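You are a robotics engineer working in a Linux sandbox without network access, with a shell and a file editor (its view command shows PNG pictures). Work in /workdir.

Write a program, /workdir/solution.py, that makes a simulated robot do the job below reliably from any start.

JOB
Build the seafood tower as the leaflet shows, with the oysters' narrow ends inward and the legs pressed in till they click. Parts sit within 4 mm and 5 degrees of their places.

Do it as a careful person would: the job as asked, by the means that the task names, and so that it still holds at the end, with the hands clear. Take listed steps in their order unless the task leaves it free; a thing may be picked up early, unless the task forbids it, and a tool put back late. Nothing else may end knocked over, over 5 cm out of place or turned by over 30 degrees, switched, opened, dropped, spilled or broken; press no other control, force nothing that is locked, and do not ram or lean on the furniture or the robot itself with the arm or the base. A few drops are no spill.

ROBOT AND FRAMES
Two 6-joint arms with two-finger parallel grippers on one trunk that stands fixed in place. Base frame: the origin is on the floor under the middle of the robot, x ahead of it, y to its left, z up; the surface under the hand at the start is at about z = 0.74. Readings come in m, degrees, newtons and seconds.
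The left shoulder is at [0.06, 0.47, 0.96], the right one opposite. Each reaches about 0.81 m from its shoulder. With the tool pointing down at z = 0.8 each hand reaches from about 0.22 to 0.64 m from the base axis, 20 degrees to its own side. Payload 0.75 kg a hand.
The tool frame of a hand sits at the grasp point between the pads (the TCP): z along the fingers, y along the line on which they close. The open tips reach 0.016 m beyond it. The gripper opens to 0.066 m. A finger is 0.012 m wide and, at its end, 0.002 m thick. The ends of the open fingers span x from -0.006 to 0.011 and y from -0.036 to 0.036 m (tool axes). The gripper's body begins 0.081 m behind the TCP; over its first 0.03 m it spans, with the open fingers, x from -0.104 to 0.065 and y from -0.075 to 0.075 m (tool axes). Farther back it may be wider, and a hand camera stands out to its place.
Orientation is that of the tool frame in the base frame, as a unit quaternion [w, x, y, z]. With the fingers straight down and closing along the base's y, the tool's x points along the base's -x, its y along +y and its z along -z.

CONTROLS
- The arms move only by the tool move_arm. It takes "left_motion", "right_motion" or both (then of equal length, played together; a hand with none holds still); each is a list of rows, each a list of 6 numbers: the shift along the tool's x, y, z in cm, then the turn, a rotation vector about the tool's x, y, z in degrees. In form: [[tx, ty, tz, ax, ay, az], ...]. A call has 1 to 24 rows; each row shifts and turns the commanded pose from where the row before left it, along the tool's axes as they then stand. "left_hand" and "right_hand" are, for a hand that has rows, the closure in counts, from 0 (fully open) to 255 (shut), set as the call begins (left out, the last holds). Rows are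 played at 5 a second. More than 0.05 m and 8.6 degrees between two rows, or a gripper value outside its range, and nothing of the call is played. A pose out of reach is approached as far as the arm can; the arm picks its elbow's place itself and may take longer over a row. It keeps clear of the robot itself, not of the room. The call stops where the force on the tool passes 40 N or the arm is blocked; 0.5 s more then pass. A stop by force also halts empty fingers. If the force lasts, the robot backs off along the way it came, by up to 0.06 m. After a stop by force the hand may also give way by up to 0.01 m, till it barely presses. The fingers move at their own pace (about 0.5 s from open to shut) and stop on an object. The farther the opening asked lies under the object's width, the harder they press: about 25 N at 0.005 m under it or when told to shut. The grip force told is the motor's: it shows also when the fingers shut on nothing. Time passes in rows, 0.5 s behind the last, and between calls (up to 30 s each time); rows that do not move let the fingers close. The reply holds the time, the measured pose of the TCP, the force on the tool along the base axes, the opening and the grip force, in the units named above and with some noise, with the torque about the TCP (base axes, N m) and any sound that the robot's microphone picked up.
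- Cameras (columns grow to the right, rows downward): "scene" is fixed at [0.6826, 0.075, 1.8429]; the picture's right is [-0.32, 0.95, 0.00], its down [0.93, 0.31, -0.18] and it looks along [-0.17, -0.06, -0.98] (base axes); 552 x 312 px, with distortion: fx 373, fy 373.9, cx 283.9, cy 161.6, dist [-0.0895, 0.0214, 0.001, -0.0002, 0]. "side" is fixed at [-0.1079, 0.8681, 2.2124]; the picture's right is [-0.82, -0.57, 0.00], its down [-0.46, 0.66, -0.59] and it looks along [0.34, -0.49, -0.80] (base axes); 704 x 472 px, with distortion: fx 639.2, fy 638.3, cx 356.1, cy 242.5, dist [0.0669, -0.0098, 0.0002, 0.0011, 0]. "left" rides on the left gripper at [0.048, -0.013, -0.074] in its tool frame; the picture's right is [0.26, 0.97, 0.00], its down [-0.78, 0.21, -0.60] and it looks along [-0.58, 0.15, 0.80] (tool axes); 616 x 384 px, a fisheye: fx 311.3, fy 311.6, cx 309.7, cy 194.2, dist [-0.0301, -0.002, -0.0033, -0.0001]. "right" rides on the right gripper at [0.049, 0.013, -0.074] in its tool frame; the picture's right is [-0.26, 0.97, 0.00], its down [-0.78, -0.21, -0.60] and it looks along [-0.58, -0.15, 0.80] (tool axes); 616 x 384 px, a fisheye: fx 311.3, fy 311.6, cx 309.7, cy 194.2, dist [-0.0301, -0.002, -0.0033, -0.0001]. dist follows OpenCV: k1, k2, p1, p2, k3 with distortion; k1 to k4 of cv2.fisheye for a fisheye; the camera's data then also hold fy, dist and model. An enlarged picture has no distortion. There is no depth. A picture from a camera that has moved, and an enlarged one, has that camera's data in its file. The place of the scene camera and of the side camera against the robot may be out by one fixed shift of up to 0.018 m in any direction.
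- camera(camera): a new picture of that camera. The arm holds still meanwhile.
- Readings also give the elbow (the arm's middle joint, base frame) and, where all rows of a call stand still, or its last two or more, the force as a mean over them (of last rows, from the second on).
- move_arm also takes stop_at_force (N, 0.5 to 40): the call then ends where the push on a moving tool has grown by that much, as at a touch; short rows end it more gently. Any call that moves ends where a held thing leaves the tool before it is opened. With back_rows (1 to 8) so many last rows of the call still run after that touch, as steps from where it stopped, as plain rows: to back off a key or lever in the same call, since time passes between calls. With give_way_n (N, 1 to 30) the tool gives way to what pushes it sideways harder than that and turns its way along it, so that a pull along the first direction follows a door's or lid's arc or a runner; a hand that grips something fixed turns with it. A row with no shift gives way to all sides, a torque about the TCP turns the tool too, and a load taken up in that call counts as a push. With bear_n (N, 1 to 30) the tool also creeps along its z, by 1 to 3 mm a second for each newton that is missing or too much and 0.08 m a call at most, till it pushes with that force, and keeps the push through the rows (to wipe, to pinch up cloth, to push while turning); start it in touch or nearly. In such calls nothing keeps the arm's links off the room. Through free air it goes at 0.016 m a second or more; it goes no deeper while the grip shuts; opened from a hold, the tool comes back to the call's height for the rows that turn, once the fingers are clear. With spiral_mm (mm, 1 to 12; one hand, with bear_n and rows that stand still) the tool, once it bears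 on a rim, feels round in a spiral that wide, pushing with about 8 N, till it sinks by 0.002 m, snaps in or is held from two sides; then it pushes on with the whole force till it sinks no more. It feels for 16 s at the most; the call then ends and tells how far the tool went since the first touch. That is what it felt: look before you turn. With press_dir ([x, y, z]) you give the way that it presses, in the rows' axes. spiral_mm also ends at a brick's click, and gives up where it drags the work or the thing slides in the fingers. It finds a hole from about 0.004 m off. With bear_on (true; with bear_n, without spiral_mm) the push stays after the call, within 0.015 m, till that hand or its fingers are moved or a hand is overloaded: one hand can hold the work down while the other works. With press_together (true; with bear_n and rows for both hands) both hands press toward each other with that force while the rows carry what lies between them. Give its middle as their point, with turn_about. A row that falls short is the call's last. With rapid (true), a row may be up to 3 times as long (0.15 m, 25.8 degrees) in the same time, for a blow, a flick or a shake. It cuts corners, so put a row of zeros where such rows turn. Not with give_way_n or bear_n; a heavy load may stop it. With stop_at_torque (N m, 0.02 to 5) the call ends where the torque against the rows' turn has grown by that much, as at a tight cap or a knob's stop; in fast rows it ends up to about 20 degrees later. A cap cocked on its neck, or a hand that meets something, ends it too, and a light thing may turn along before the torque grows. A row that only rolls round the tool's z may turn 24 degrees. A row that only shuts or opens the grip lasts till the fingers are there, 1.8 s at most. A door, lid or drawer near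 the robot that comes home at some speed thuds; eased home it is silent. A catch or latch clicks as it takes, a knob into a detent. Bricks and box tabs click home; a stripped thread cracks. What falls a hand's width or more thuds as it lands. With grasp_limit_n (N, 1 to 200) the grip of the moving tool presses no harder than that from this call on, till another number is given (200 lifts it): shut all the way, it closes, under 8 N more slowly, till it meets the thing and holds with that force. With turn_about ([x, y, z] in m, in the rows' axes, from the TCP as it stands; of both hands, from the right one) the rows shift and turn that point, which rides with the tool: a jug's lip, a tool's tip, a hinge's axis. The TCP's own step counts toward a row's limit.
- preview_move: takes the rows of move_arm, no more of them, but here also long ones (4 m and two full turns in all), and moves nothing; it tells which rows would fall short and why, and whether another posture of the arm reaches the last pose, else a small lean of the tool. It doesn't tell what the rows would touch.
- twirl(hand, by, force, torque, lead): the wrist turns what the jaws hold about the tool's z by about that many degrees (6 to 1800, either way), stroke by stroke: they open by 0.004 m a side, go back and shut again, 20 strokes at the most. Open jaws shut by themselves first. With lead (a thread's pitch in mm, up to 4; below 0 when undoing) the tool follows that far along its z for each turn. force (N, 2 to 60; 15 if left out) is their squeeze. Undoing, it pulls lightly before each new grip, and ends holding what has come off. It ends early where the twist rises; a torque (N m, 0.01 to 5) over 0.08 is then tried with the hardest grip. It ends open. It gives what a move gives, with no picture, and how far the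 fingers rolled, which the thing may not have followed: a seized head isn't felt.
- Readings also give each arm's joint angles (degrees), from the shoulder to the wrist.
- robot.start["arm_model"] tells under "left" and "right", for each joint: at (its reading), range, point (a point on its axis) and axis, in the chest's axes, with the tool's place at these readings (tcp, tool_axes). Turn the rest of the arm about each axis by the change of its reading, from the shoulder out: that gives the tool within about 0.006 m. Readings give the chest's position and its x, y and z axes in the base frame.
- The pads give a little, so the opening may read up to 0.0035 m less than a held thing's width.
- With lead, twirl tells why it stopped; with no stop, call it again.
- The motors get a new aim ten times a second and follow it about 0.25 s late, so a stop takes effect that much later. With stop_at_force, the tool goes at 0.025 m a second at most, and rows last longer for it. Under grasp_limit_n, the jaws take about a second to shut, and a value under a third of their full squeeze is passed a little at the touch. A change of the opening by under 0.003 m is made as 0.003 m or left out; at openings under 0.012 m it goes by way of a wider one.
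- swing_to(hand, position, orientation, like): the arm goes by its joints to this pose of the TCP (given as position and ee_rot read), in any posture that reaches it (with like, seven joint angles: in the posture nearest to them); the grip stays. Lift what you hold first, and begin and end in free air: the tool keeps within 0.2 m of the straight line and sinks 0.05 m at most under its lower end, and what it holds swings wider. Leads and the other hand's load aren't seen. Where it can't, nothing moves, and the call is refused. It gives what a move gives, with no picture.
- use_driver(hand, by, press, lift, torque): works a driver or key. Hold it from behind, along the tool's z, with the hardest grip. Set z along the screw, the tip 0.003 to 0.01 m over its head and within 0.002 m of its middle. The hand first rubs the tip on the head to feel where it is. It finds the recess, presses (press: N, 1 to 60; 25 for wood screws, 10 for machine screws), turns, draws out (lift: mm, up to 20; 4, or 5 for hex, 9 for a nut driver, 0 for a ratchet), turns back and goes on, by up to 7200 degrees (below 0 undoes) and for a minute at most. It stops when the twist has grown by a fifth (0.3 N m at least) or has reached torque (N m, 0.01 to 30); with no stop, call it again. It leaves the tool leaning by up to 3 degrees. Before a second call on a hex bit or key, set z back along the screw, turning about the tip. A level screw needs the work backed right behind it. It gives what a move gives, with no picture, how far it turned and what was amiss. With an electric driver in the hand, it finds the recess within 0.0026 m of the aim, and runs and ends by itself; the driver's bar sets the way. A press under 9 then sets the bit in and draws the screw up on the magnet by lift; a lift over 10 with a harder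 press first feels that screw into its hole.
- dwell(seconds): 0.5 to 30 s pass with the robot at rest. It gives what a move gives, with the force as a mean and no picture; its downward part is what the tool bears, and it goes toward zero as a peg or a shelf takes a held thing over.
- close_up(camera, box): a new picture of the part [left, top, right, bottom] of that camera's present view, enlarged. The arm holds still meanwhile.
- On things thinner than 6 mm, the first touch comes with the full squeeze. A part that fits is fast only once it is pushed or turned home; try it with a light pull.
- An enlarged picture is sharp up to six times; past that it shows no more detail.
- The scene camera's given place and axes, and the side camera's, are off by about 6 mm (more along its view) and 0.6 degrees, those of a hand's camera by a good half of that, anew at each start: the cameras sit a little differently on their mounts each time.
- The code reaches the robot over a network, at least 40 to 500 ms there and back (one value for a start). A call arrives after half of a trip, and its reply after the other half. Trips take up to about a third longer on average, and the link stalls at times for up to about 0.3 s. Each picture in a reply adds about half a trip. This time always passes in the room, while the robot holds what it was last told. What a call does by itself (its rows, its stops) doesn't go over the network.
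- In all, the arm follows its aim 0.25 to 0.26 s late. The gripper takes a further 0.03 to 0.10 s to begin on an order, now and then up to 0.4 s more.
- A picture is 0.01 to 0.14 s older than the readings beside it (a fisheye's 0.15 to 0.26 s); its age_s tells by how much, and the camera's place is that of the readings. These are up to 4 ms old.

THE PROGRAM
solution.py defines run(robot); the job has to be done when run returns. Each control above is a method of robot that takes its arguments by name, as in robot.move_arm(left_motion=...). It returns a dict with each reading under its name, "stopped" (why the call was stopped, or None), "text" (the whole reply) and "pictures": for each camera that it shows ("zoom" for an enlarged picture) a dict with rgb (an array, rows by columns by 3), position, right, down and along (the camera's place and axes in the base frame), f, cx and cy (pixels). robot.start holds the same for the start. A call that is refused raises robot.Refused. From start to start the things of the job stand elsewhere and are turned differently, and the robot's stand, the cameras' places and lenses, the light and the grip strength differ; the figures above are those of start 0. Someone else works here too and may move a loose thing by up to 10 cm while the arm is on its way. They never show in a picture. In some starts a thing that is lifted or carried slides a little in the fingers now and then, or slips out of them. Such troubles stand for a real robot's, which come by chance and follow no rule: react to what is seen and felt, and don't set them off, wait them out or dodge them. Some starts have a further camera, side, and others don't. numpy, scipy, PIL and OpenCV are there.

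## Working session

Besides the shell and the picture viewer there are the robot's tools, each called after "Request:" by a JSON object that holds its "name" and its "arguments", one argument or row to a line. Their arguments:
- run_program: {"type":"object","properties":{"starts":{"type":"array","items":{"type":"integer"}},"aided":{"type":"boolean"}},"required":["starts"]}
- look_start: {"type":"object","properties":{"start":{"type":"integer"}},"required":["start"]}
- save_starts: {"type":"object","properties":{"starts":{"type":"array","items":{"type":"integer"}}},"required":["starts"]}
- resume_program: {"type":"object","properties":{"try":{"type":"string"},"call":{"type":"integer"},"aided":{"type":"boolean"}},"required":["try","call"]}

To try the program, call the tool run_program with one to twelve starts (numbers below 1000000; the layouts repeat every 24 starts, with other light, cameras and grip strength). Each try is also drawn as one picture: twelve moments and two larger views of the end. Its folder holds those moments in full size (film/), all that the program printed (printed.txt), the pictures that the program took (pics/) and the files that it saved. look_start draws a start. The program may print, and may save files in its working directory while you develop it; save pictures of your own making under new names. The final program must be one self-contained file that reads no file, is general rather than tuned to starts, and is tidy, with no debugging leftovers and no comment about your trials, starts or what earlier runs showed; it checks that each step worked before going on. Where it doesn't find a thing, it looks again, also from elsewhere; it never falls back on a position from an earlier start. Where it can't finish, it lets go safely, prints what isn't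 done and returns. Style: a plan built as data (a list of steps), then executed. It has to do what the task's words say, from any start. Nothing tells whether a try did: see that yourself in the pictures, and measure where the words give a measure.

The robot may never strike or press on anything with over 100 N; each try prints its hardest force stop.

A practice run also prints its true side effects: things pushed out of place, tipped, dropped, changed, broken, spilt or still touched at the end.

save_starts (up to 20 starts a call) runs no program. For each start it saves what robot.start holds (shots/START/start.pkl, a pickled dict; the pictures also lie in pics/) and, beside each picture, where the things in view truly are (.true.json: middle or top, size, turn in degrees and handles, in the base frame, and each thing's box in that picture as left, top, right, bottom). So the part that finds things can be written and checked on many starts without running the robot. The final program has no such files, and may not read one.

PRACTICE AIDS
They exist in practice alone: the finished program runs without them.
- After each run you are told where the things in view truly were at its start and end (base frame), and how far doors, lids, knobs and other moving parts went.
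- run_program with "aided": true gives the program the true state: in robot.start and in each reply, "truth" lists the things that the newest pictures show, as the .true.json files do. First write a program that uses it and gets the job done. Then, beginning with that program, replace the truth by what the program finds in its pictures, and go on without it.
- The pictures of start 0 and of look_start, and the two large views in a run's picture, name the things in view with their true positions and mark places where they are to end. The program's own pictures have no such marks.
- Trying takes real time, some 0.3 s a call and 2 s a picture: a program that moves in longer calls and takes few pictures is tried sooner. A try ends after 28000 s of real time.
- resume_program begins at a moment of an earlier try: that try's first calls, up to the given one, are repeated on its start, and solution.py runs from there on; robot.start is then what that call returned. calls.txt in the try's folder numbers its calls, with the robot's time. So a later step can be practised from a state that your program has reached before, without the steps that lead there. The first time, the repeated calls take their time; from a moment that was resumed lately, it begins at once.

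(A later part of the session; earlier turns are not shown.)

View /workdir/viz/a.png

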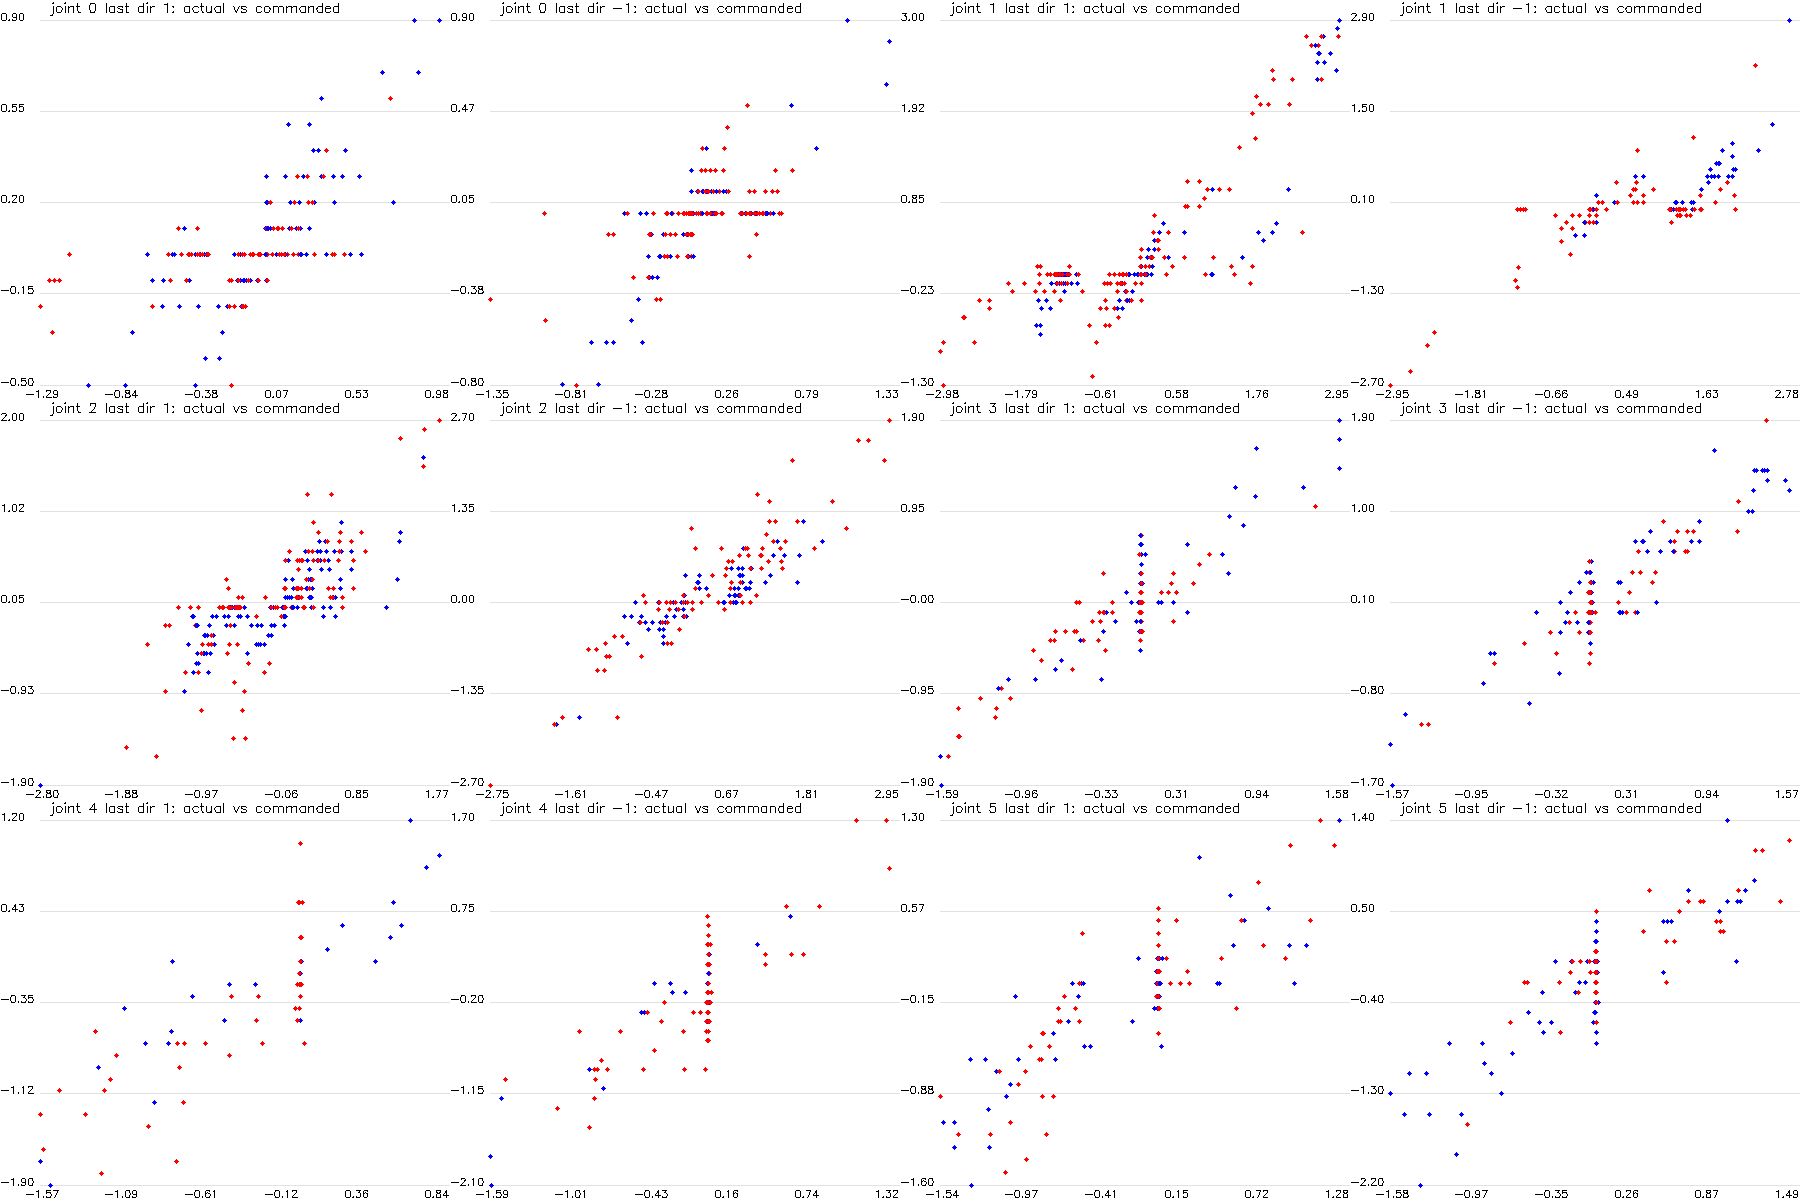

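```bash
cd /workdir/dev; ls; ls src; wc -l src/*; cat build.sh
```

```text
build.sh
cal0.pkl
calfit.py
kin.py
lib.py
m_dish.py
m_finger.py
m_grip.py
m_leaf.py
m_leg.py
m_look.py
m_oyster.py
m_plat.py
m_small.py
m_step.py
m_stiff.py
mk.py
nv.py
oyster.pkl
plot.py
pnp0.py
sag.py
sheet.py
src
t1.py
t2.py
t3.py
t_cand.py
t_lem.py
t_mus.py
t_plan.py
t_spot.py
t_start.py
tri.py
truths.py
vis0.py
x_base.py
x_kin.py
p1_core.py
p2_fit.py
p3_models.py
p4_arm.py
p5_room.py
p6_job.py
rec.py
x_a.py
x_b.py
x_leg.py
x_leg2.py
x_leg3.py
x_views.py
  159 src/p1_core.py
  294 src/p2_fit.py
   86 src/p3_models.py
  159 src/p4_arm.py
  125 src/p5_room.py
  402 src/p6_job.py
   58 src/rec.py
    8 src/x_a.py
   25 src/x_b.py
   27 src/x_leg.py
   41 src/x_leg2.py
   16 src/x_leg3.py
   27 src/x_views.py
 1427 total
#!/bin/bash
# usage: build.sh x_name [run_dir state_name]
cd /workdir/dev/src
cat p1_core.py p2_fit.py p3_models.py p4_arm.py p5_room.py p6_job.py rec.py > /workdir/solution.py
if [ -n "$2" ]; then python - "$2" "$3" >> /workdir/solution.py <<'P'
import sys,pickle,base64,zlib
st=[o for n,k,o in pickle.load(open(f'/workdir/runs/{sys.argv[1]}/log.pkl','rb')) if n=='state' and str(k)==sys.argv[2]][0]
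print(f"STATE = pickle.loads(zlib.decompress(base64.b64decode({base64.b64encode(zlib.compress(pickle.dumps(st)))!r})))")
print('resume at call',st['call'],file=sys.stderr)
P
fi
cat $1.py >> /workdir/solution.py
python -c "exec(open('/workdir/solution.py').read())"
```

```bash
cd /workdir/dev; cat src/p1_core.py src/p4_arm.py
```

```text
"""Builds the seafood tower of the leaflet with two soft-jointed arms and their hand cameras."""
import copy
from collections import namedtuple
from functools import cache

import cv2
import numpy as np
from scipy.interpolate import CubicSpline
from scipy.optimize import least_squares
from scipy.spatial.transform import Rotation

MM = 0.001
DEG = np.pi / 180
HANDS = ("left", "right")
UP = np.array([0.0, 0.0, 1.0])


class Trouble(Exception):
    """A step went wrong in a way that looking again may mend."""


# ---------------------------------------------------------------- geometry

def spin(vector):
    return cv2.Rodrigues(np.asarray(vector, float))[0]


def turn_of(rotation):
    return Rotation.from_matrix(rotation).as_rotvec()


def rot_x(angle):
    return spin([angle, 0, 0])


def rot_y(angle):
    return spin([0, angle, 0])


def rot_z(angle):
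    return spin([0, 0, angle])


def pose(position=(0, 0, 0), rotation=np.eye(3)):
    matrix = np.eye(4)
    matrix[:3, :3], matrix[:3, 3] = rotation, position
    return matrix


def flat(x, y, z, yaw=0.0):
    return pose((x, y, z), rot_z(yaw))


def inverse(frame):
    return pose(-frame[:3, :3].T @ frame[:3, 3], frame[:3, :3].T)


def carry(frame, points):
    return np.asarray(points) @ frame[:3, :3].T + frame[:3, 3]


def shifted(frame, shift):
    return pose(frame[:3, 3] + shift, frame[:3, :3])


def raised(frame, height):
    return shifted(frame, height * UP)


def yaw_of(frame):
    return np.arctan2(frame[1, 0] - frame[0, 1], frame[0, 0] + frame[1, 1])


def tilt_of(frame):
    return np.arccos(np.clip(frame[2, 2], -1, 1))


def levelled(frame):
    return flat(*frame[:3, 3], yaw_of(frame))


def apart(a, b):
    return np.linalg.norm(a[:2, 3] - b[:2, 3])


def wrap(angle, period=2 * np.pi):
    return (angle + period / 2) % period - period / 2


def unit(vectors):
    return vectors / (np.linalg.norm(vectors, axis=-1, keepdims=True) + 1e-12)


def downward(heading, pitch=0.0, roll=0.0):
    """Fingers down, then tipped by pitch toward the heading and by roll across it."""
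    return rot_z(heading) @ rot_x(roll) @ rot_y(-pitch) @ np.diag([-1.0, 1.0, -1.0])


# ---------------------------------------------------------------- kinematics

UPPER_ARM, FOREARM, HAND_LENGTH = np.hypot(0.3, 0.06), 0.3, 0.1997
ELBOW_OFFSET = np.arctan2(0.06, 0.3)
SHOULDER = {"left": np.array([0.06, 0.47, 0.96]), "right": np.array([0.06, -0.47, 0.96])}
SIDE = {"left": 1, "right": -1}
JOINT_LOW = np.array([-170, -100, 24, -170, 10, -170]) * DEG
JOINT_HIGH = np.array([170, 70, 152, 170, 124, 170]) * DEG
LONGEST_REACH = 0.599


def forward(hand, joints):
    """Tool pose for joint angles (both arms counted in the right arm's senses)."""
    waist = rot_z(joints[0])
    elbow = SHOULDER[hand] + waist @ rot_y(joints[1] + ELBOW_OFFSET)[:, 2] * UPPER_ARM
    forearm = waist @ rot_y(joints[1] + joints[2])
    tool = forearm @ rot_z(joints[3]) @ rot_y(joints[4]) @ rot_z(joints[5])
    return pose(elbow + forearm[:, 2] * FOREARM + tool[:, 2] * HAND_LENGTH, tool)


def wrist_of(tools):
    return tools[..., :3, 3] - tools[..., :3, 2] * HAND_LENGTH


def joints_for(hand, tools):
    """Joint angles for one or many tool poses; beyond reach the elbow comes out straight."""
    wrist = wrist_of(tools) - SHOULDER[hand]
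    cosine = ((wrist ** 2).sum(-1) - UPPER_ARM ** 2 - FOREARM ** 2) / (2 * UPPER_ARM * FOREARM)
    bend = np.arccos(np.clip(cosine, -1, 1))
    waist = np.arctan2(wrist[..., 1], wrist[..., 0])
    lean = (np.arctan2(np.hypot(wrist[..., 0], wrist[..., 1]), wrist[..., 2])
            - np.arctan2(FOREARM * np.sin(bend), UPPER_ARM + FOREARM * np.cos(bend)))
    cw, sw, cf, sf = np.cos(waist), np.sin(waist), np.cos(lean + bend), np.sin(lean + bend)
    back = np.stack([np.stack([cw * cf, sw * cf, -sf], -1), np.stack([-sw, cw, 0 * cw], -1),
                     np.stack([cw * sf, sw * sf, cf], -1)], -2)
    m = back @ tools[..., :3, :3]
    return np.stack([waist, lean - ELBOW_OFFSET, bend + ELBOW_OFFSET, np.arctan2(m[..., 1, 2], m[..., 0, 2]),
                     np.arccos(np.clip(m[..., 2, 2], -1, 1)), np.arctan2(m[..., 2, 1], -m[..., 2, 0])], -1)


def bearing(hand, point):
    return np.arctan2(point[1] - SHOULDER[hand][1], point[0] - SHOULDER[hand][0])


def glide(start, end, step, long_way=False):
    """Eased poses from start to end; the wrist goes straight and the turn is about the vertical."""
    change = end[:3, :3] @ start[:3, :3].T
    swing = yaw_of(change)
    tip = turn_of(rot_z(-swing) @ change)
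    if long_way:
        swing -= np.sign(swing) * 2 * np.pi
    length = max(np.linalg.norm(end[:3, 3] - start[:3, 3]), np.linalg.norm(wrist_of(end) - wrist_of(start)))
    length += abs(swing) * HAND_LENGTH * np.hypot(*start[:2, 2])
    count = int(np.hypot(length / step, np.hypot(swing, np.linalg.norm(tip)) / (7 * DEG))) + 1
    speeds = np.minimum(np.minimum(np.arange(count + 2) + 1, np.arange(count + 2)[::-1] + 1), 3)
    poses = []
    for share in np.cumsum(speeds) / speeds.sum():
        rotation = rot_z(swing * share) @ spin(tip * share) @ start[:3, :3]
        wrist = wrist_of(start) * (1 - share) + wrist_of(end) * share
        poses.append(pose(wrist + rotation[:, 2] * HAND_LENGTH, rotation))
    return poses


# ---------------------------------------------------------------- arms

OPENING = 0.066
# Friction keeps a joint's reading off its command: by the first row going down, by the second going up.
FRICTION_LAG = np.array([[0.2, 1.0, 0.2, 0.1, 0.25, 0.25], [-0.2, -0.35, -0.4, -0.1, -0.05, -0.25]]) * DEG
LEVERS = np.array([0.55, 0.55, 0.35, 0.2, 0.2, 0.04])
FINGER = np.array([(-3.5, -0.5, 17), (9.5, -0.5, 17), (-3.5, 2.5, 17), (9.5, 2.5, 17),
                   (-24, -0.5, -52), (30, -0.5, -52), (-24, 25, -52), (30, 25, -52)]) * MM


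def fingers(gap, corners=FINGER):
    return [(corners + [0, gap / 2, 0]) * [1, side, 1] for side in (1, -1)]


def finger_outline(gap):
    edges = [((3.9, 0, 15.8), (-0.4, 0, 15.8), (0, 0, 1), 6), ((-2.1, 0, 13.8), (-8, 0, -24.2), (-1, 0, 0), 14),
             ((9.1, 0.8, 13.7), (15.65, 10.25, -14.2), (0.7, 0.7, 0), 14)]
    return [Line("dark", *(np.array([start, end]) * MM + [0, gap / 2, 0]) * [1, side, 1],
                 np.multiply(out, [1, side, 1]), count) for start, end, out, count in edges for side in (1, -1)]


class Arm:
    """One arm, moved in true poses: it undoes the errors of its readings and its joints' friction."""

    def __init__(self, robot, hand):
        self.robot, self.hand = robot, hand
        self.offsets, self.shift = np.zeros(6), np.zeros(3)
        self.lag = FRICTION_LAG.mean(0)
        self.hear(robot.start)
        self.balance = white_balance(robot.start["pictures"][hand]["rgb"])
        self.told_mount = inverse(self.reading) @ View(robot.start["pictures"][hand], self.balance).frame
        self.mount = self.told_mount
        self.parked = False

    def hear(self, reply):
        w, x, y, z = reply[f"{self.hand}_ee_rot"]
        self.reading = pose(reply[f"{self.hand}_position"], Rotation.from_quat([x, y, z, w]).as_matrix())
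        self.gap, self.text = reply[f"{self.hand}_finger_gap"], reply["text"]
        self.force = np.array(reply[f"{self.hand}_force"])

    @property
    def frame(self):
        return shifted(forward(self.hand, joints_for(self.hand, self.reading) + self.offsets), self.shift)

    def joints(self, tools):
        tools = np.array(tools)
        tools[..., :3, 3] -= self.shift
        return joints_for(self.hand, tools) - self.offsets

    def reaches(self, tools):
        joints = self.joints(tools)
        return ((joints > JOINT_LOW) & (joints < JOINT_HIGH)).all(-1)

    def within_reach(self, tool):
        """The pose, drawn level toward the shoulder if it lies too far out."""
        wrist = wrist_of(tool) - self.shift - SHOULDER[self.hand]
        excess = np.hypot(*wrist[:2]) - np.sqrt(max(LONGEST_REACH ** 2 - wrist[2] ** 2, 0.01))
        return shifted(tool, -max(excess, 0) * unit(wrist * [1, 1, 0]))

    def route(self, *tools, start=None, step=0.04):
        """Poses from where the hand is through the given ones, turning the way that the wrist allows."""
        poses = [self.frame if start is None else start]
        for tool in tools:
            ways = [glide(poses[-1], tool, step, long_way) for long_way in (False, True)]
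            poses += min(ways, key=lambda way: np.abs(np.diff(self.joints(poses[-1:] + way), axis=0)).sum())
        return poses[1:]

    def send(self, rows, **options):
        reply = self.robot.move_arm(**{f"{self.hand}_motion": np.array(rows, float).tolist()}, **options)
        self.hear(reply)
        self.parked = False
        return reply["stopped"] or "meet the robot's body" in self.text and "it would meet the robot's body"

    def follow(self, aims, lead=1.0, **options):
        """Goes through joint angles, leading each joint by its friction in the way that it turns."""
        now = joints_for(self.hand, self.reading)
        command, rows = forward(self.hand, now - self.lag), []
        for aim in aims:
            going = np.abs(aim - now) > 0.02 * DEG
            edge = np.where(aim > now, FRICTION_LAG[1], FRICTION_LAG[0])
            now = np.where(going, aim, now)
            target = forward(self.hand, now - np.where(going, self.lag + lead * (edge - self.lag), self.lag))
            self.lag = np.where(going, edge, self.lag)
            step = inverse(command) @ target
            parts = int(max(np.linalg.norm(step[:3, 3]) / 0.049, np.linalg.norm(turn_of(step[:3, :3])) / 0.148)) + 1
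            turn = turn_of(step[:3, :3]) / parts
            rows += [np.r_[spin(-turn * i) @ step[:3, 3] / parts * 100, turn / DEG] for i in range(parts)]
            command = target
        rows.append(np.zeros(6))
        for chunk in np.array_split(rows, (len(rows) + 23) // 24):
            stopped = self.send(chunk, **options)
            if stopped:
                raise Trouble(f"the {self.hand} arm stopped: {stopped}")

    def go(self, *tools, step=0.04, **options):
        self.follow(self.joints(self.route(*tools, step=step)), **options)

    def settle(self, tool, within=0.8 * MM, tries=5):
        """Creeps up on a pose till the readings agree with it. Gives the distance that is left."""
        for _ in range(tries):
            now = joints_for(self.hand, self.reading)
            aim = self.joints(tool)
            aim[3:] = np.where(np.abs(aim - now)[3:] > 0.7 * DEG, aim[3:], now[3:])
            miss = np.linalg.norm(self.frame[:3, 3] - tool[:3, 3])
            if miss > 12 * MM or (miss < within and (aim[3:] == now[3:]).all()):
                break
            tip = forward(self.hand, aim + self.offsets)[:3, 3]
            slopes = np.stack([forward(self.hand, aim + self.offsets + 1e-5 * axis)[:3, 3] - tip
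                               for axis in np.eye(6)[:3]], 1) / 1e-5
            aim[:3] += np.linalg.solve(slopes.T @ slopes + 2e-4 * np.eye(3), slopes.T @ (tool[:3, 3] - self.shift - tip))
            aim = np.where(np.abs(aim - now) * LEVERS > 0.35 * within, aim, now)
            self.follow([aim], lead=0.75)
            stuck = (joints_for(self.hand, self.reading) - now) * np.sign(aim - now) < 0.25 * np.abs(aim - now)
            self.lag += stuck * 0.12 * (FRICTION_LAG.mean(0) - self.lag) * 2
        return np.linalg.norm(self.frame[:3, 3] - tool[:3, 3])

    def grip(self, gap, force=200):
        self.send(np.zeros((1, 6)), grasp_limit_n=force, **self.closure(gap))

    def closure(self, gap):
        return {f"{self.hand}_hand": int(np.clip(round(255 * (1 - gap / OPENING)), 0, 255))}

    def look(self):
        """A picture of the hand's camera, at its true place and without the fingers."""
        view = View(self.robot.camera(camera=self.hand)["pictures"][self.hand], self.balance)
        self.reading = view.frame @ inverse(self.told_mount)
        view.frame = self.frame @ self.mount
        view.number = self.robot.pictures  # dev
        return view.without([carry(self.frame, finger) for finger in fingers(self.gap)])

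    def find_fingers(self, views):
        """Learns where the camera sits on the hand, from pictures of the open fingers."""
        views = [view.seen_at(self.told_mount) for view in views]
        for view in views:
            view.clear = np.ones_like(view.clear)
        fit = Fit(views, finger_outline(self.gap), np.eye(4), (4, 4, 4, 0.05, 0.05, 0.05), 9 * MM)
        note("fingers", self.hand, fit.frame[:3, 3] / MM, fit.share)  # dev
        if fit.good(0.35):
            self.mount = inverse(fit.frame) @ self.told_mount
        return fit.good(0.35)

    def calibrate(self, sightings, target):
        """Learns the readings' errors from (reading, pose of the target in the camera's frame) pairs."""
        marks = oval(0, 0, 20, 100, count=4)
        likely = np.r_[np.array([2, 0.7, 0.7, 4, 4, 4]) * DEG, np.array([20, 20, 6]) * MM, [0.3 * DEG] * 3]
        joints = [joints_for(self.hand, reading) for reading, _ in sightings]

        def misses(x):
            mount = pose(rotation=spin(x[9:])) @ self.mount
            gaps = [carry(shifted(forward(self.hand, angles + x[:6]), x[6:9]) @ mount @ seen, marks) - carry(target, marks)
                    for angles, (_, seen) in zip(joints, sightings)]
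            return np.r_[np.ravel(gaps) / (0.7 * MM), x / likely]

        result = least_squares(misses, np.zeros(12), x_scale=likely)
        self.offsets, self.shift = result.x[:6], result.x[6:9]
        note("calibration", self.hand, self.offsets / DEG, self.shift / MM, result.x[9:] / DEG, np.abs(result.fun[:-12]).reshape(-1, 12).max(1) * .7)  # dev
        return pose(rotation=spin(result.x[9:])) @ self.mount
```

```bash
cd /workdir/dev; cat src/p2_fit.py src/p3_models.py
```

```text
# ---------------------------------------------------------------- cameras

class View:
    """A picture with its lens, the pose of its camera, and a mask of what is open to view."""

    def __init__(self, picture, balance):
        u, _, vt = np.linalg.svd(np.array([picture["right"], picture["down"], picture["along"]], float).T)
        self.frame = pose(picture["position"], u @ vt)
        self.focal = np.array([picture["f"], picture.get("fy", picture["f"])], float)
        self.centre = np.array([picture["cx"], picture["cy"]], float)
        self.dist, self.fisheye = picture.get("dist"), picture.get("model") == "fisheye"
        self.image = cv2.GaussianBlur((picture["rgb"] * balance).astype(np.float32), (0, 0), 0.7)
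        self.clear = np.ones(self.image.shape[:2], np.float32)

    def pixels(self, points):
        """Pixels of points given in the camera's frame."""
        k = self.dist
        if self.fisheye:
            radius = np.hypot(points[..., 0], points[..., 1]) + 1e-12
            angle = np.arctan2(radius, points[..., 2])
            t = angle * angle
            xy = points[..., :2] * (angle * (1 + t * (k[0] + t * (k[1] + t * (k[2] + t * k[3])))) / radius)[..., None]
        else:
            xy = points[..., :2] / np.maximum(points[..., 2:], 1e-3)
            if k is not None:
                x, y = xy[..., 0], xy[..., 1]
                t = np.minimum(x * x + y * y, 2.0)
                gain = 1 + t * (k[0] + t * (k[1] + t * k[4]))
                xy = np.stack([x * gain + 2 * k[2] * x * y + k[3] * (t + 2 * x * x),
                               y * gain + k[2] * (t + 2 * y * y) + 2 * k[3] * x * y], -1)
        return xy * self.focal + self.centre

    def project(self, points):
        return self.pixels(carry(inverse(self.frame), points))

    def on_plane(self, centre, half, step):
        """The picture as seen from straight above on a level square: colours, mask and the points."""
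        line = np.arange(-int(half / step), int(half / step) + 1) * step
        x, y = np.meshgrid(centre[0] + line, centre[1] + line)
        points = np.stack([x, y, np.full_like(x, centre[2])], -1)
        uv = self.project(points)
        blur = 0.4 * step * self.focal[0] / np.linalg.norm(self.frame[:3, 3] - centre)
        image = cv2.GaussianBlur(self.image, (0, 0), blur) if blur > 0.6 else self.image
        return sample(image, uv), sample(self.clear, uv) > 0.5, points

    def seen_at(self, frame):
        view = copy.copy(self)
        view.frame = frame
        return view

    def without(self, bodies):
        """The same view with these convex bodies (sets of points) masked out."""
        view = copy.copy(self)
        view.clear = self.clear.copy()
        share = np.linspace(0, 1, 12)[None, :, None]
        for body in bodies:
            local = carry(inverse(self.frame), body)
            local = local[local[:, 2] > 3 * MM]
            if len(local) > 2:
                corners = cv2.convexHull((local[:, :2] / local[:, 2:]).astype(np.float32))[:, 0]
                corners = unit(np.c_[corners, np.ones(len(corners))])
                border = (corners[:, None] * (1 - share) + np.roll(corners, -1, 0)[:, None] * share).reshape(-1, 3)
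                cv2.fillPoly(view.clear, [np.clip(self.pixels(border), -5000, 5000).round().astype(np.int32)], 0)
        return view


def white_balance(rgb):
    """Gains that make the nearly grey parts of a picture grey."""
    pixels = rgb[::2, ::2].reshape(-1, 3).astype(float)
    pixels = pixels[(pixels.min(1) > 60) & (pixels.max(1) < 245)]
    gain = np.ones(3)
    for width in (0.25, 0.2, 0.15, 0.1):
        red, yellow = tint(pixels * gain)
        grey = pixels[(np.abs(red) < 0.6 * width) & (np.abs(yellow) < width)]
        if len(grey) > 100:
            gain = np.median(grey.mean(1, keepdims=True) / grey, axis=0)
    return gain


def sample(image, uv):
    uv = uv.astype(np.float32)
    return cv2.remap(image, uv[..., 0], uv[..., 1], cv2.INTER_LINEAR, borderValue=0)


def tint(rgb):
    """How red (against green) and how yellow (against blue) colours are, whatever their brightness."""
    red, green, blue = rgb[..., 0], rgb[..., 1], rgb[..., 2]
    level = (red + green + blue) / 3 + 6
    return (red - green) / level, ((red + green) / 2 - blue) / level


# Colours as ranges of (redness, yellowness).
COLOURS = {
    "any": (-9, 9, -9, 9), "grey": (-0.13, 0.13, -0.2, 0.2), "weed": (-0.45, 0.02, 0.07, 1.2),
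    "counter": (-0.8, -0.05, -1.4, -0.2), "meat": (-0.06, 0.2, -0.03, 0.55), "shell": (-0.12, 0.16, -0.2, 0.4),
    "prawn": (0.14, 2, 0.05, 1.3), "mussel": (0.02, 1.1, 0.14, 1.2), "lemon": (-0.1, 0.3, 0.14, 1.6),
    "pith": (-0.12, 0.2, -0.05, 0.7), "sauce": (0.18, 1.2, -0.2, 0.5), "brass": (0.04, 0.9, 0.35, 1.7),
    "rod": (-0.1, 0.9, 0.15, 1.7), "dull": (-9, 0.3, -9, 0.35),
}
# Edges as (weights of R, G, B for a level that drops outward, colour inside, colour outside, least contrast).
EDGES = {
    "bed": ((0, 0, -1), "weed", "any", 0.2), "rim": ((1, 0, -1), "grey", "counter", 0.15),
    "light": ((0.33, 0.33, 0.33), "shell", "any", 0.12), "dark": ((-0.33, -0.33, -0.33), "any", "any", 0.15),
    "meat": ((0.5, 0.5, 0), "meat", "shell", 0.12), "mantle": ((-0.33, -0.33, -0.33), "shell", "shell", 0.12),
    "prawn": ((1, -0.5, -0.5), "prawn", "any", 0.15), "mussel": ((1, 0.2, -0.8), "mussel", "dull", 0.3),
    "peel": ((0.55, 0.55, -0.8), "lemon", "any", 0.18),
    "pith": ((0, 0, 1), "pith", "lemon", 0.1), "sauce": ((1, -1, 0), "sauce", "any", 0.12),
    "steel": ((0.33, 0.33, 0.33), "grey", "any", 0.12), "lip": ((-0.33, -0.33, -0.33), "any", "grey", 0.12),
    "brass": ((0.7, 0.3, -1), "brass", "any", 0.25), "rod": ((0.7, 0.3, -1), "rod", "any", 0.15),
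}


def is_colour(rgb, name):
    red, yellow = tint(rgb)
    low_red, high_red, low_yellow, high_yellow = COLOURS[name]
    return (red > low_red) & (red < high_red) & (yellow > low_yellow) & (yellow < high_yellow)


def is_edge(inner, outer, edge):
    weights, inner_colour, outer_colour, least = EDGES[edge]
    contrast = (inner - outer) @ np.array(weights, np.float32) / ((inner + outer).mean(-1) / 2 + 10)
    glare = inner_colour in ("lemon", "mussel") and (inner.min(-1) > 170) & (outer.max(-1) < 0.6 * inner.min(-1))
    return (contrast > least) & (is_colour(inner, inner_colour) | glare) & is_colour(outer, outer_colour)


# ---------------------------------------------------------------- fitting outlines to pictures

class Ring:
    """A closed edge that runs anticlockwise. It shows while the camera's outward slope is within limits,
    and no farther off than within."""

    def __init__(self, edge, points, slopes=(-9, 9), within=9):
        self.edge, self.points, self.slopes, self.within = edge, np.asarray(points, float), slopes, within
        self.along = unit(np.roll(self.points, -1, 0) - np.roll(self.points, 1, 0))
        self.out = unit(np.cross(self.along, UP))

    def seen_from(self, eye):
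        sight = eye - self.points
        slope = (sight * self.out).sum(1) / np.maximum(sight[:, 2], 1e-6)
        shown = (slope > self.slopes[0]) & (slope < self.slopes[1]) & (np.linalg.norm(eye) < self.within)
        return self.points[shown], self.along[shown], self.out[shown]


class Tube:
    """A round body along a spine; its edges are its two sides as the camera sees them."""

    def __init__(self, edge, spine, radii):
        self.edge, self.points = edge, np.asarray(spine, float)
        self.radii = np.broadcast_to(radii, len(self.points))[:, None]
        self.along = unit(np.gradient(self.points, axis=0))

    def seen_from(self, eye):
        sight = eye - self.points
        side = np.cross(self.along, sight)
        distance = np.linalg.norm(side, axis=1, keepdims=True)
        shown = distance[:, 0] > np.maximum(0.25 * np.linalg.norm(sight, axis=1), 2 * self.radii[:, 0])
        side, share = unit(side), np.minimum(self.radii / (distance + 1e-9), 1)
        near = np.cross(side, self.along) * share
        out = np.vstack([(near + sign * side * np.sqrt(1 - share ** 2))[shown] for sign in (1, -1)])
        both = np.tile(np.flatnonzero(shown), 2)
        return self.points[both] + out * self.radii[both], self.along[both], out


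class Line:
    """A straight edge with the direction that leads out of the body."""

    def __init__(self, edge, start, end, out, count):
        self.edge, self.points = edge, np.linspace(start, end, count)
        self.along = np.tile(unit(np.subtract(end, start)), (count, 1))
        self.out = np.tile(out, (count, 1))

    def seen_from(self, eye):
        return self.points, self.along, self.out


def oval(x, y, z, length, width=None, taper=0.0, yaw=0.0, count=32):
    """Points of a level egg curve, given in mm; taper widens its front and narrows its back."""
    t = np.arange(count) * 2 * np.pi / count
    curve = np.c_[x + length * np.cos(t), y + (width or length) * np.sin(t) * (1 + taper * np.cos(t)), z + 0 * t]
    return curve @ rot_z(yaw).T * MM


def find_edges(view, outline, frame, reach):
    """Looks across an outline for its edges. Gives points, their edges' pixels, normals, pixels per metre,
    and for every point that faces the camera whether it was open to view."""
    local = inverse(view.frame) @ frame
    eye = inverse(local)[:3, 3]
    pieces = [(piece.edge, *piece.seen_from(eye)) for piece in outline]
    kinds = np.concatenate([[edge] * len(points) for edge, points, _, _ in pieces])
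    points, along, out = (np.vstack([piece[i] for piece in pieces]) for i in (1, 2, 3))
    if not len(points):
        return points, points[:, :2], points[:, :2], points[:, 0], []
    inside = carry(local, points)
    uv = view.pixels(inside)
    tangent = view.pixels(carry(local, points + 1e-4 * along)) - uv
    normal = unit(np.c_[tangent[:, 1], -tangent[:, 0]])
    normal *= np.sign(((view.pixels(carry(local, points + 1e-4 * out)) - uv) * normal).sum(1))[:, None]
    scale = view.focal[0] / np.linalg.norm(inside, axis=1)
    span = np.clip(reach * scale, 2.5, 30)
    steps = np.arange(-np.ceil(span.max()) - 2.5, np.ceil(span.max()) + 2.6, 0.5)
    track = uv[:, None] + normal[:, None] * steps[:, None]
    sideways = 0.8 * unit(tangent)[:, None]
    colours = (sample(view.image, track + sideways) + sample(view.image, track - sideways)) / 2
    clear = sample(view.clear, track) > 0.99
    clear = clear[:, :-10] & clear[:, 10:] & (inside[:, 2:] > 0.01)
    steps, inner, outer = steps[5:-5], colours[:, :-10], colours[:, 10:]
    slope, score = np.zeros((2, *clear.shape))
    for edge in set(kinds):
        rows = kinds == edge
        level = colours[rows] @ np.array(EDGES[edge][0], np.float32)
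        slope[rows] = level[:, 3:-7] - level[:, 7:-3]
        brightness = (inner[rows] + outer[rows]).mean(-1) / 2 + 10
        score[rows] = np.sqrt(np.maximum(slope[rows], 0) / brightness) * is_edge(inner[rows], outer[rows], edge)
    peak = np.zeros_like(clear)
    peak[:, 1:-1] = (slope[:, 1:-1] >= slope[:, :-2]) & (slope[:, 1:-1] > slope[:, 2:])
    score *= clear * peak * (np.abs(steps) <= span[:, None]) * np.exp(-0.6 * (steps / span[:, None]) ** 2)
    rows = np.flatnonzero(score.max(1) > 0)
    best = score[rows].argmax(1)
    before, at, after = slope[rows, best - 1], slope[rows, best], slope[rows, best + 1]
    offset = steps[best] + 0.25 * (before - after) / (before - 2 * at + after - 1e-9)
    return points[rows], uv[rows] + normal[rows] * offset[:, None], normal[rows], scale[rows], clear[:, len(steps) // 2]


class Fit:
    """The pose at which an outline best matches pictures, held near a guess by slack (the likely error
    along and about the guess's axes). shown is the part of the outline that is open to view, and share
    the part of that which was matched."""

    def __init__(self, views, outline, guess, slack, reach=6 * MM):
        self.frame, change = guess, np.zeros(6)
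        slack = np.r_[np.array(slack[:3]) * MM, np.array(slack[3:]) * DEG]
        reaches = [reach]
        while reaches[-1] > 1.3 * MM:
            reaches.append(reaches[-1] * 0.62)
        for reach in reaches + reaches[-1:]:
            found = [(view, *find_edges(view, outline, self.frame, reach)) for view in views]
            scale = np.concatenate([f[4] for f in found])
            width = np.maximum(reach * scale / 2.5, 1.0)

            def misses(change):
                frame = guess @ pose(change[:3], spin(change[3:]))
                return np.concatenate([((view.project(carry(frame, points)) - uv) * normal).sum(1)
                                       for view, points, uv, normal, _, _ in found])

            miss = misses(change)
            slopes = np.stack([(misses(change + 1e-5 * axis) - miss) / 1e-5 for axis in np.eye(6)], 1)
            for _ in range(4):
                weight = 1 / (1 + (miss / width) ** 2) ** 2 / (1.5 * width) ** 2
                self.certainty = slopes.T @ (slopes * weight[:, None]) + np.diag(slack ** -2)
                step = -np.linalg.solve(self.certainty, slopes.T @ (weight * miss) + change / slack ** 2)
                change, miss = change + step, miss + slopes @ step
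            self.frame = guess @ pose(change[:3], spin(change[3:]))
        self.matched = int((np.abs(miss) < np.maximum(1.2, 0.7 * MM * scale)).sum())
        shown = np.concatenate([f[5] for f in found])
        self.shown, self.share = shown.sum() / max(len(shown), 1), self.matched / max(shown.sum(), 1)

    def good(self, share=0.5, matched=20):
        return self.share >= share and self.matched >= matched


def search(view, outline, centre, half, yaws, step, count):
    """Likely poses of a flat outline whose foot is level with centre: the best few, each with its score."""
    height = np.mean([piece.points[:, 2].mean() for piece in outline])
    image, clear, points = view.on_plane(centre + height * UP, half, step)
    size = len(image)
    margin = int(max(np.abs(piece.points[:, :2]).max() for piece in outline) * 1.5 / step) + 2
    grid = np.stack(np.meshgrid(np.arange(size), np.arange(size)), -1)
    votes = {}
    for sector in range(16):
        across = 1.1 * np.array([np.cos(sector * np.pi / 8), np.sin(sector * np.pi / 8)])
        inner, outer = sample(image, grid - across), sample(image, grid + across)
        for edge in {piece.edge for piece in outline}:
            shown = (is_edge(inner, outer, edge) & clear).astype(np.uint8)
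            votes[edge, sector] = np.pad(cv2.dilate(shown, np.ones((2, 2), np.uint8)), margin)
    best, best_yaw = np.zeros((2, size, size), np.float32)
    for yaw in yaws:
        score = np.zeros((size, size), np.uint16)
        for piece in outline:
            cells = np.round(piece.points @ rot_z(yaw).T / step + 0.5).astype(int) + margin
            sectors = np.round((np.arctan2(piece.out[:, 1], piece.out[:, 0]) + yaw) * 8 / np.pi).astype(int) % 16
            for (column, row, _), sector in zip(cells, sectors):
                score += votes[piece.edge, sector][row:row + size, column:column + size]
        score = cv2.GaussianBlur(score.astype(np.float32), (0, 0), 0.7)
        best_yaw[score > best] = yaw
        best = np.maximum(best, score)
    best /= sum(len(piece.points) for piece in outline)
    found = []
    for _ in range(count):
        row, column = np.unravel_index(best.argmax(), best.shape)
        found.append((best[row, column], flat(*points[row, column, :2], centre[2], best_yaw[row, column])))
        cv2.circle(best, (int(column), int(row)), margin // 3 + 2, 0, -1)
    return found


# ---------------------------------------------------------------- the parts (sizes in mm, origin under the middle)

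THIRDS = np.arange(3) * 120 * DEG
SIXTHS = (np.arange(6) * 60 + 30) * DEG
ROUND = np.arange(24) * 15 * DEG


def upright(x, y, low, high, count, yaw=0.0):
    return np.c_[np.full(count, x), np.full(count, y), np.linspace(low, high, count)] @ rot_z(yaw).T * MM


def solid(low, high, length, width=None, taper=0.0, x=0.0, yaw=0.0):
    """Corners of an upright prism on an egg curve."""
    count = 12 if length < 50 else 36
    return np.vstack([oval(x, 0, z, length, width, taper, yaw, count) for z in (low, high)])


class Kind:
    """What a part looks like and how it is taken.

    face: its flat edges, by which it is searched for; sides: further edges; solids: the room it takes;
    period: the turn after which it looks the same (0: round); grain: the size of its details;
    sure: the share of matched outline that tells it from other things; holds: the ways to take it (heading of the hand, grip point, width, cost); force: of the grip."""

    def __init__(self, name, face, sides, solids, period, grain, sure=0.7, holds=(), force=0):
        self.name, self.face, self.outline, self.solids = name, face, face + sides, solids
        self.period, self.grain = period * DEG, grain * MM
        self.sure, self.holds, self.force = sure, holds, force
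        self.turns = np.arange(0, 359, period) * DEG if period else ROUND
        self.points = sum(len(piece.points) for piece in self.outline)
        self.radius = max(np.linalg.norm(body[:, :2], axis=1).max() for body in solids)


def holds(grip, width, headings=range(0, 180, 15), cost=0):
    return [(heading + flip, np.array(grip) * MM, width * MM, cost) for heading in headings for flip in (0, 180)]


PRAWN_SPINE = CubicSpline(range(6), [(17.1, -5, 7.5), (12.5, 5.3, 8.1), (1, 9.3, 7.8), (-12.7, 7.7, 6.8),
                                     (-20.7, 0, 5), (-14.6, -11.6, 3.1)])(np.linspace(0, 5, 24)) * MM
PRAWN_BODY = Tube("prawn", PRAWN_SPINE * [1, 1, 0] + 8.5 * MM * UP, PRAWN_SPINE[:, 2])
PRAWN_SIDES = PRAWN_BODY.seen_from(9 * UP)[0].reshape(2, -1, 3)

PLATTER = Kind(
    "platter",
    [Ring("bed", oval(95, 0, 20, 38.3, 24.4, yaw=yaw, count=24)) for yaw in SIXTHS]
    + [Ring("bed", oval(-112, 0, 20, 22.5, yaw=yaw, count=20)) for yaw in THIRDS]
    + [Ring("bed", oval(0, 0, 20, 27.9, count=24))],
    [Ring("steel", oval(0, 0, 30.3, 150, count=120), (-9, 0.3))]
    + [Ring("brass", oval(103, 0, 40, 9.7, yaw=yaw, count=16), (-9, 0)) for yaw in THIRDS]
    + [Tube("brass", upright(103, 0, 27, 37, 4, yaw), 9.5 * MM) for yaw in THIRDS],
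    [solid(0, 30, 150), solid(0, 20, 141)] + [solid(20, 40, 10, x=103, yaw=yaw) for yaw in THIRDS], period=120, grain=4)
DISH = Kind(
    "small dish",
    [Ring("bed", oval(51, 0, 10.5, 30.5, 23.6, yaw=yaw, count=24)) for yaw in THIRDS]
    + [Ring("bed", oval(-51, 0, 10.5, 28.5, 15.6, yaw=yaw, count=24)) for yaw in THIRDS],
    [Ring("steel", oval(0, 0, 20.8, 90.1, count=72), (-9, 0.3))]
    + [Ring("brass", oval(103, 0, 18.6, 10.6, yaw=yaw, count=16), (-9, 0.1)) for yaw in THIRDS],
    [solid(0, 11, 90), solid(11, 66, 10.5)] + [solid(11, 19, 11, x=103, yaw=yaw) for yaw in THIRDS],
    period=120, grain=3, holds=holds((0, 0, 60), 20), force=200)
LEG = Kind(
    "leg", [Ring("brass", oval(0, 0, 127, 7, count=24), (-9, -0.1))],
    [Tube("rod", upright(0, 0, 25, 120, 20), 7 * MM), Tube("brass", upright(0, 0, 132, 137, 3), 3.6 * MM)],
    [solid(0, 142, 7)], period=0, grain=1.5, holds=holds((0, 0, 105), 14), force=200)
POT = Kind(
    "sauce pot", [Ring("sauce", oval(0, 0, 27, 22.3), (-9, 0))],
    [Ring("steel", oval(0, 0, 34, 25.2), (-9, 0)), Ring("sauce", oval(0, 0, 34, 21.8), (0.3, 9))],
    [solid(0, 34, 25)], period=0, grain=3, sure=0.8, holds=holds((0, 0, 28), 50), force=15)
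LEMON = Kind(
    "lemon half", [Ring("peel", oval(0, 0, 23, 22.9, count=48), (-9, 0.25))],
    [Ring("pith", oval(0, 0, 23, 21.3), within=0.16)],
    [solid(0, 23, 23)], period=0, grain=2, sure=0.9, holds=holds((0, 0, 27), 46), force=5)
OYSTER = Kind(
    "oyster",
    [Ring("meat", oval(-0.2, 0, 19.5, 25.9, 15.1, 0.356), (-0.8, 9)),
     Ring("mantle", oval(0, 0, 18.1, 30.1, 18.1, 0.331), (-9, 0.5)),
     Ring("light", oval(0, 0, 22, 37.5, 21.8, 0.366), (-9, 0.25))], [],
    [solid(0, 22, 38, 22.5, 0.36)], period=360, grain=1.5, holds=holds((7, 0, 22), 45, [0]), force=10)
MUSSEL = Kind(
    "mussel", [Ring("mussel", oval(-0.4, 0, 15.7, 19.2, 9.1, 0.353, count=48), (-0.8, 9))], [],
    [solid(0, 18, 27.5, 13, 0.4)], period=360, grain=1.5, sure=0.88, force=8,
    holds=holds((5, 0, 20), 27, [0]) + holds((4, 0, 20), 36, [-20, 20], 90) + holds((0, 0, 20), 55, [80, 90, 100], 120))
PRAWN = Kind(
    "prawn", [Ring("prawn", np.vstack([PRAWN_SIDES[0], PRAWN_SIDES[1][::-1]]), (0, 0))], [PRAWN_BODY],
    [solid(0, 16, 27, 18)], period=360, grain=1.5, sure=0.75, holds=holds((0, 9, 19), 16, [0]), force=5)
```

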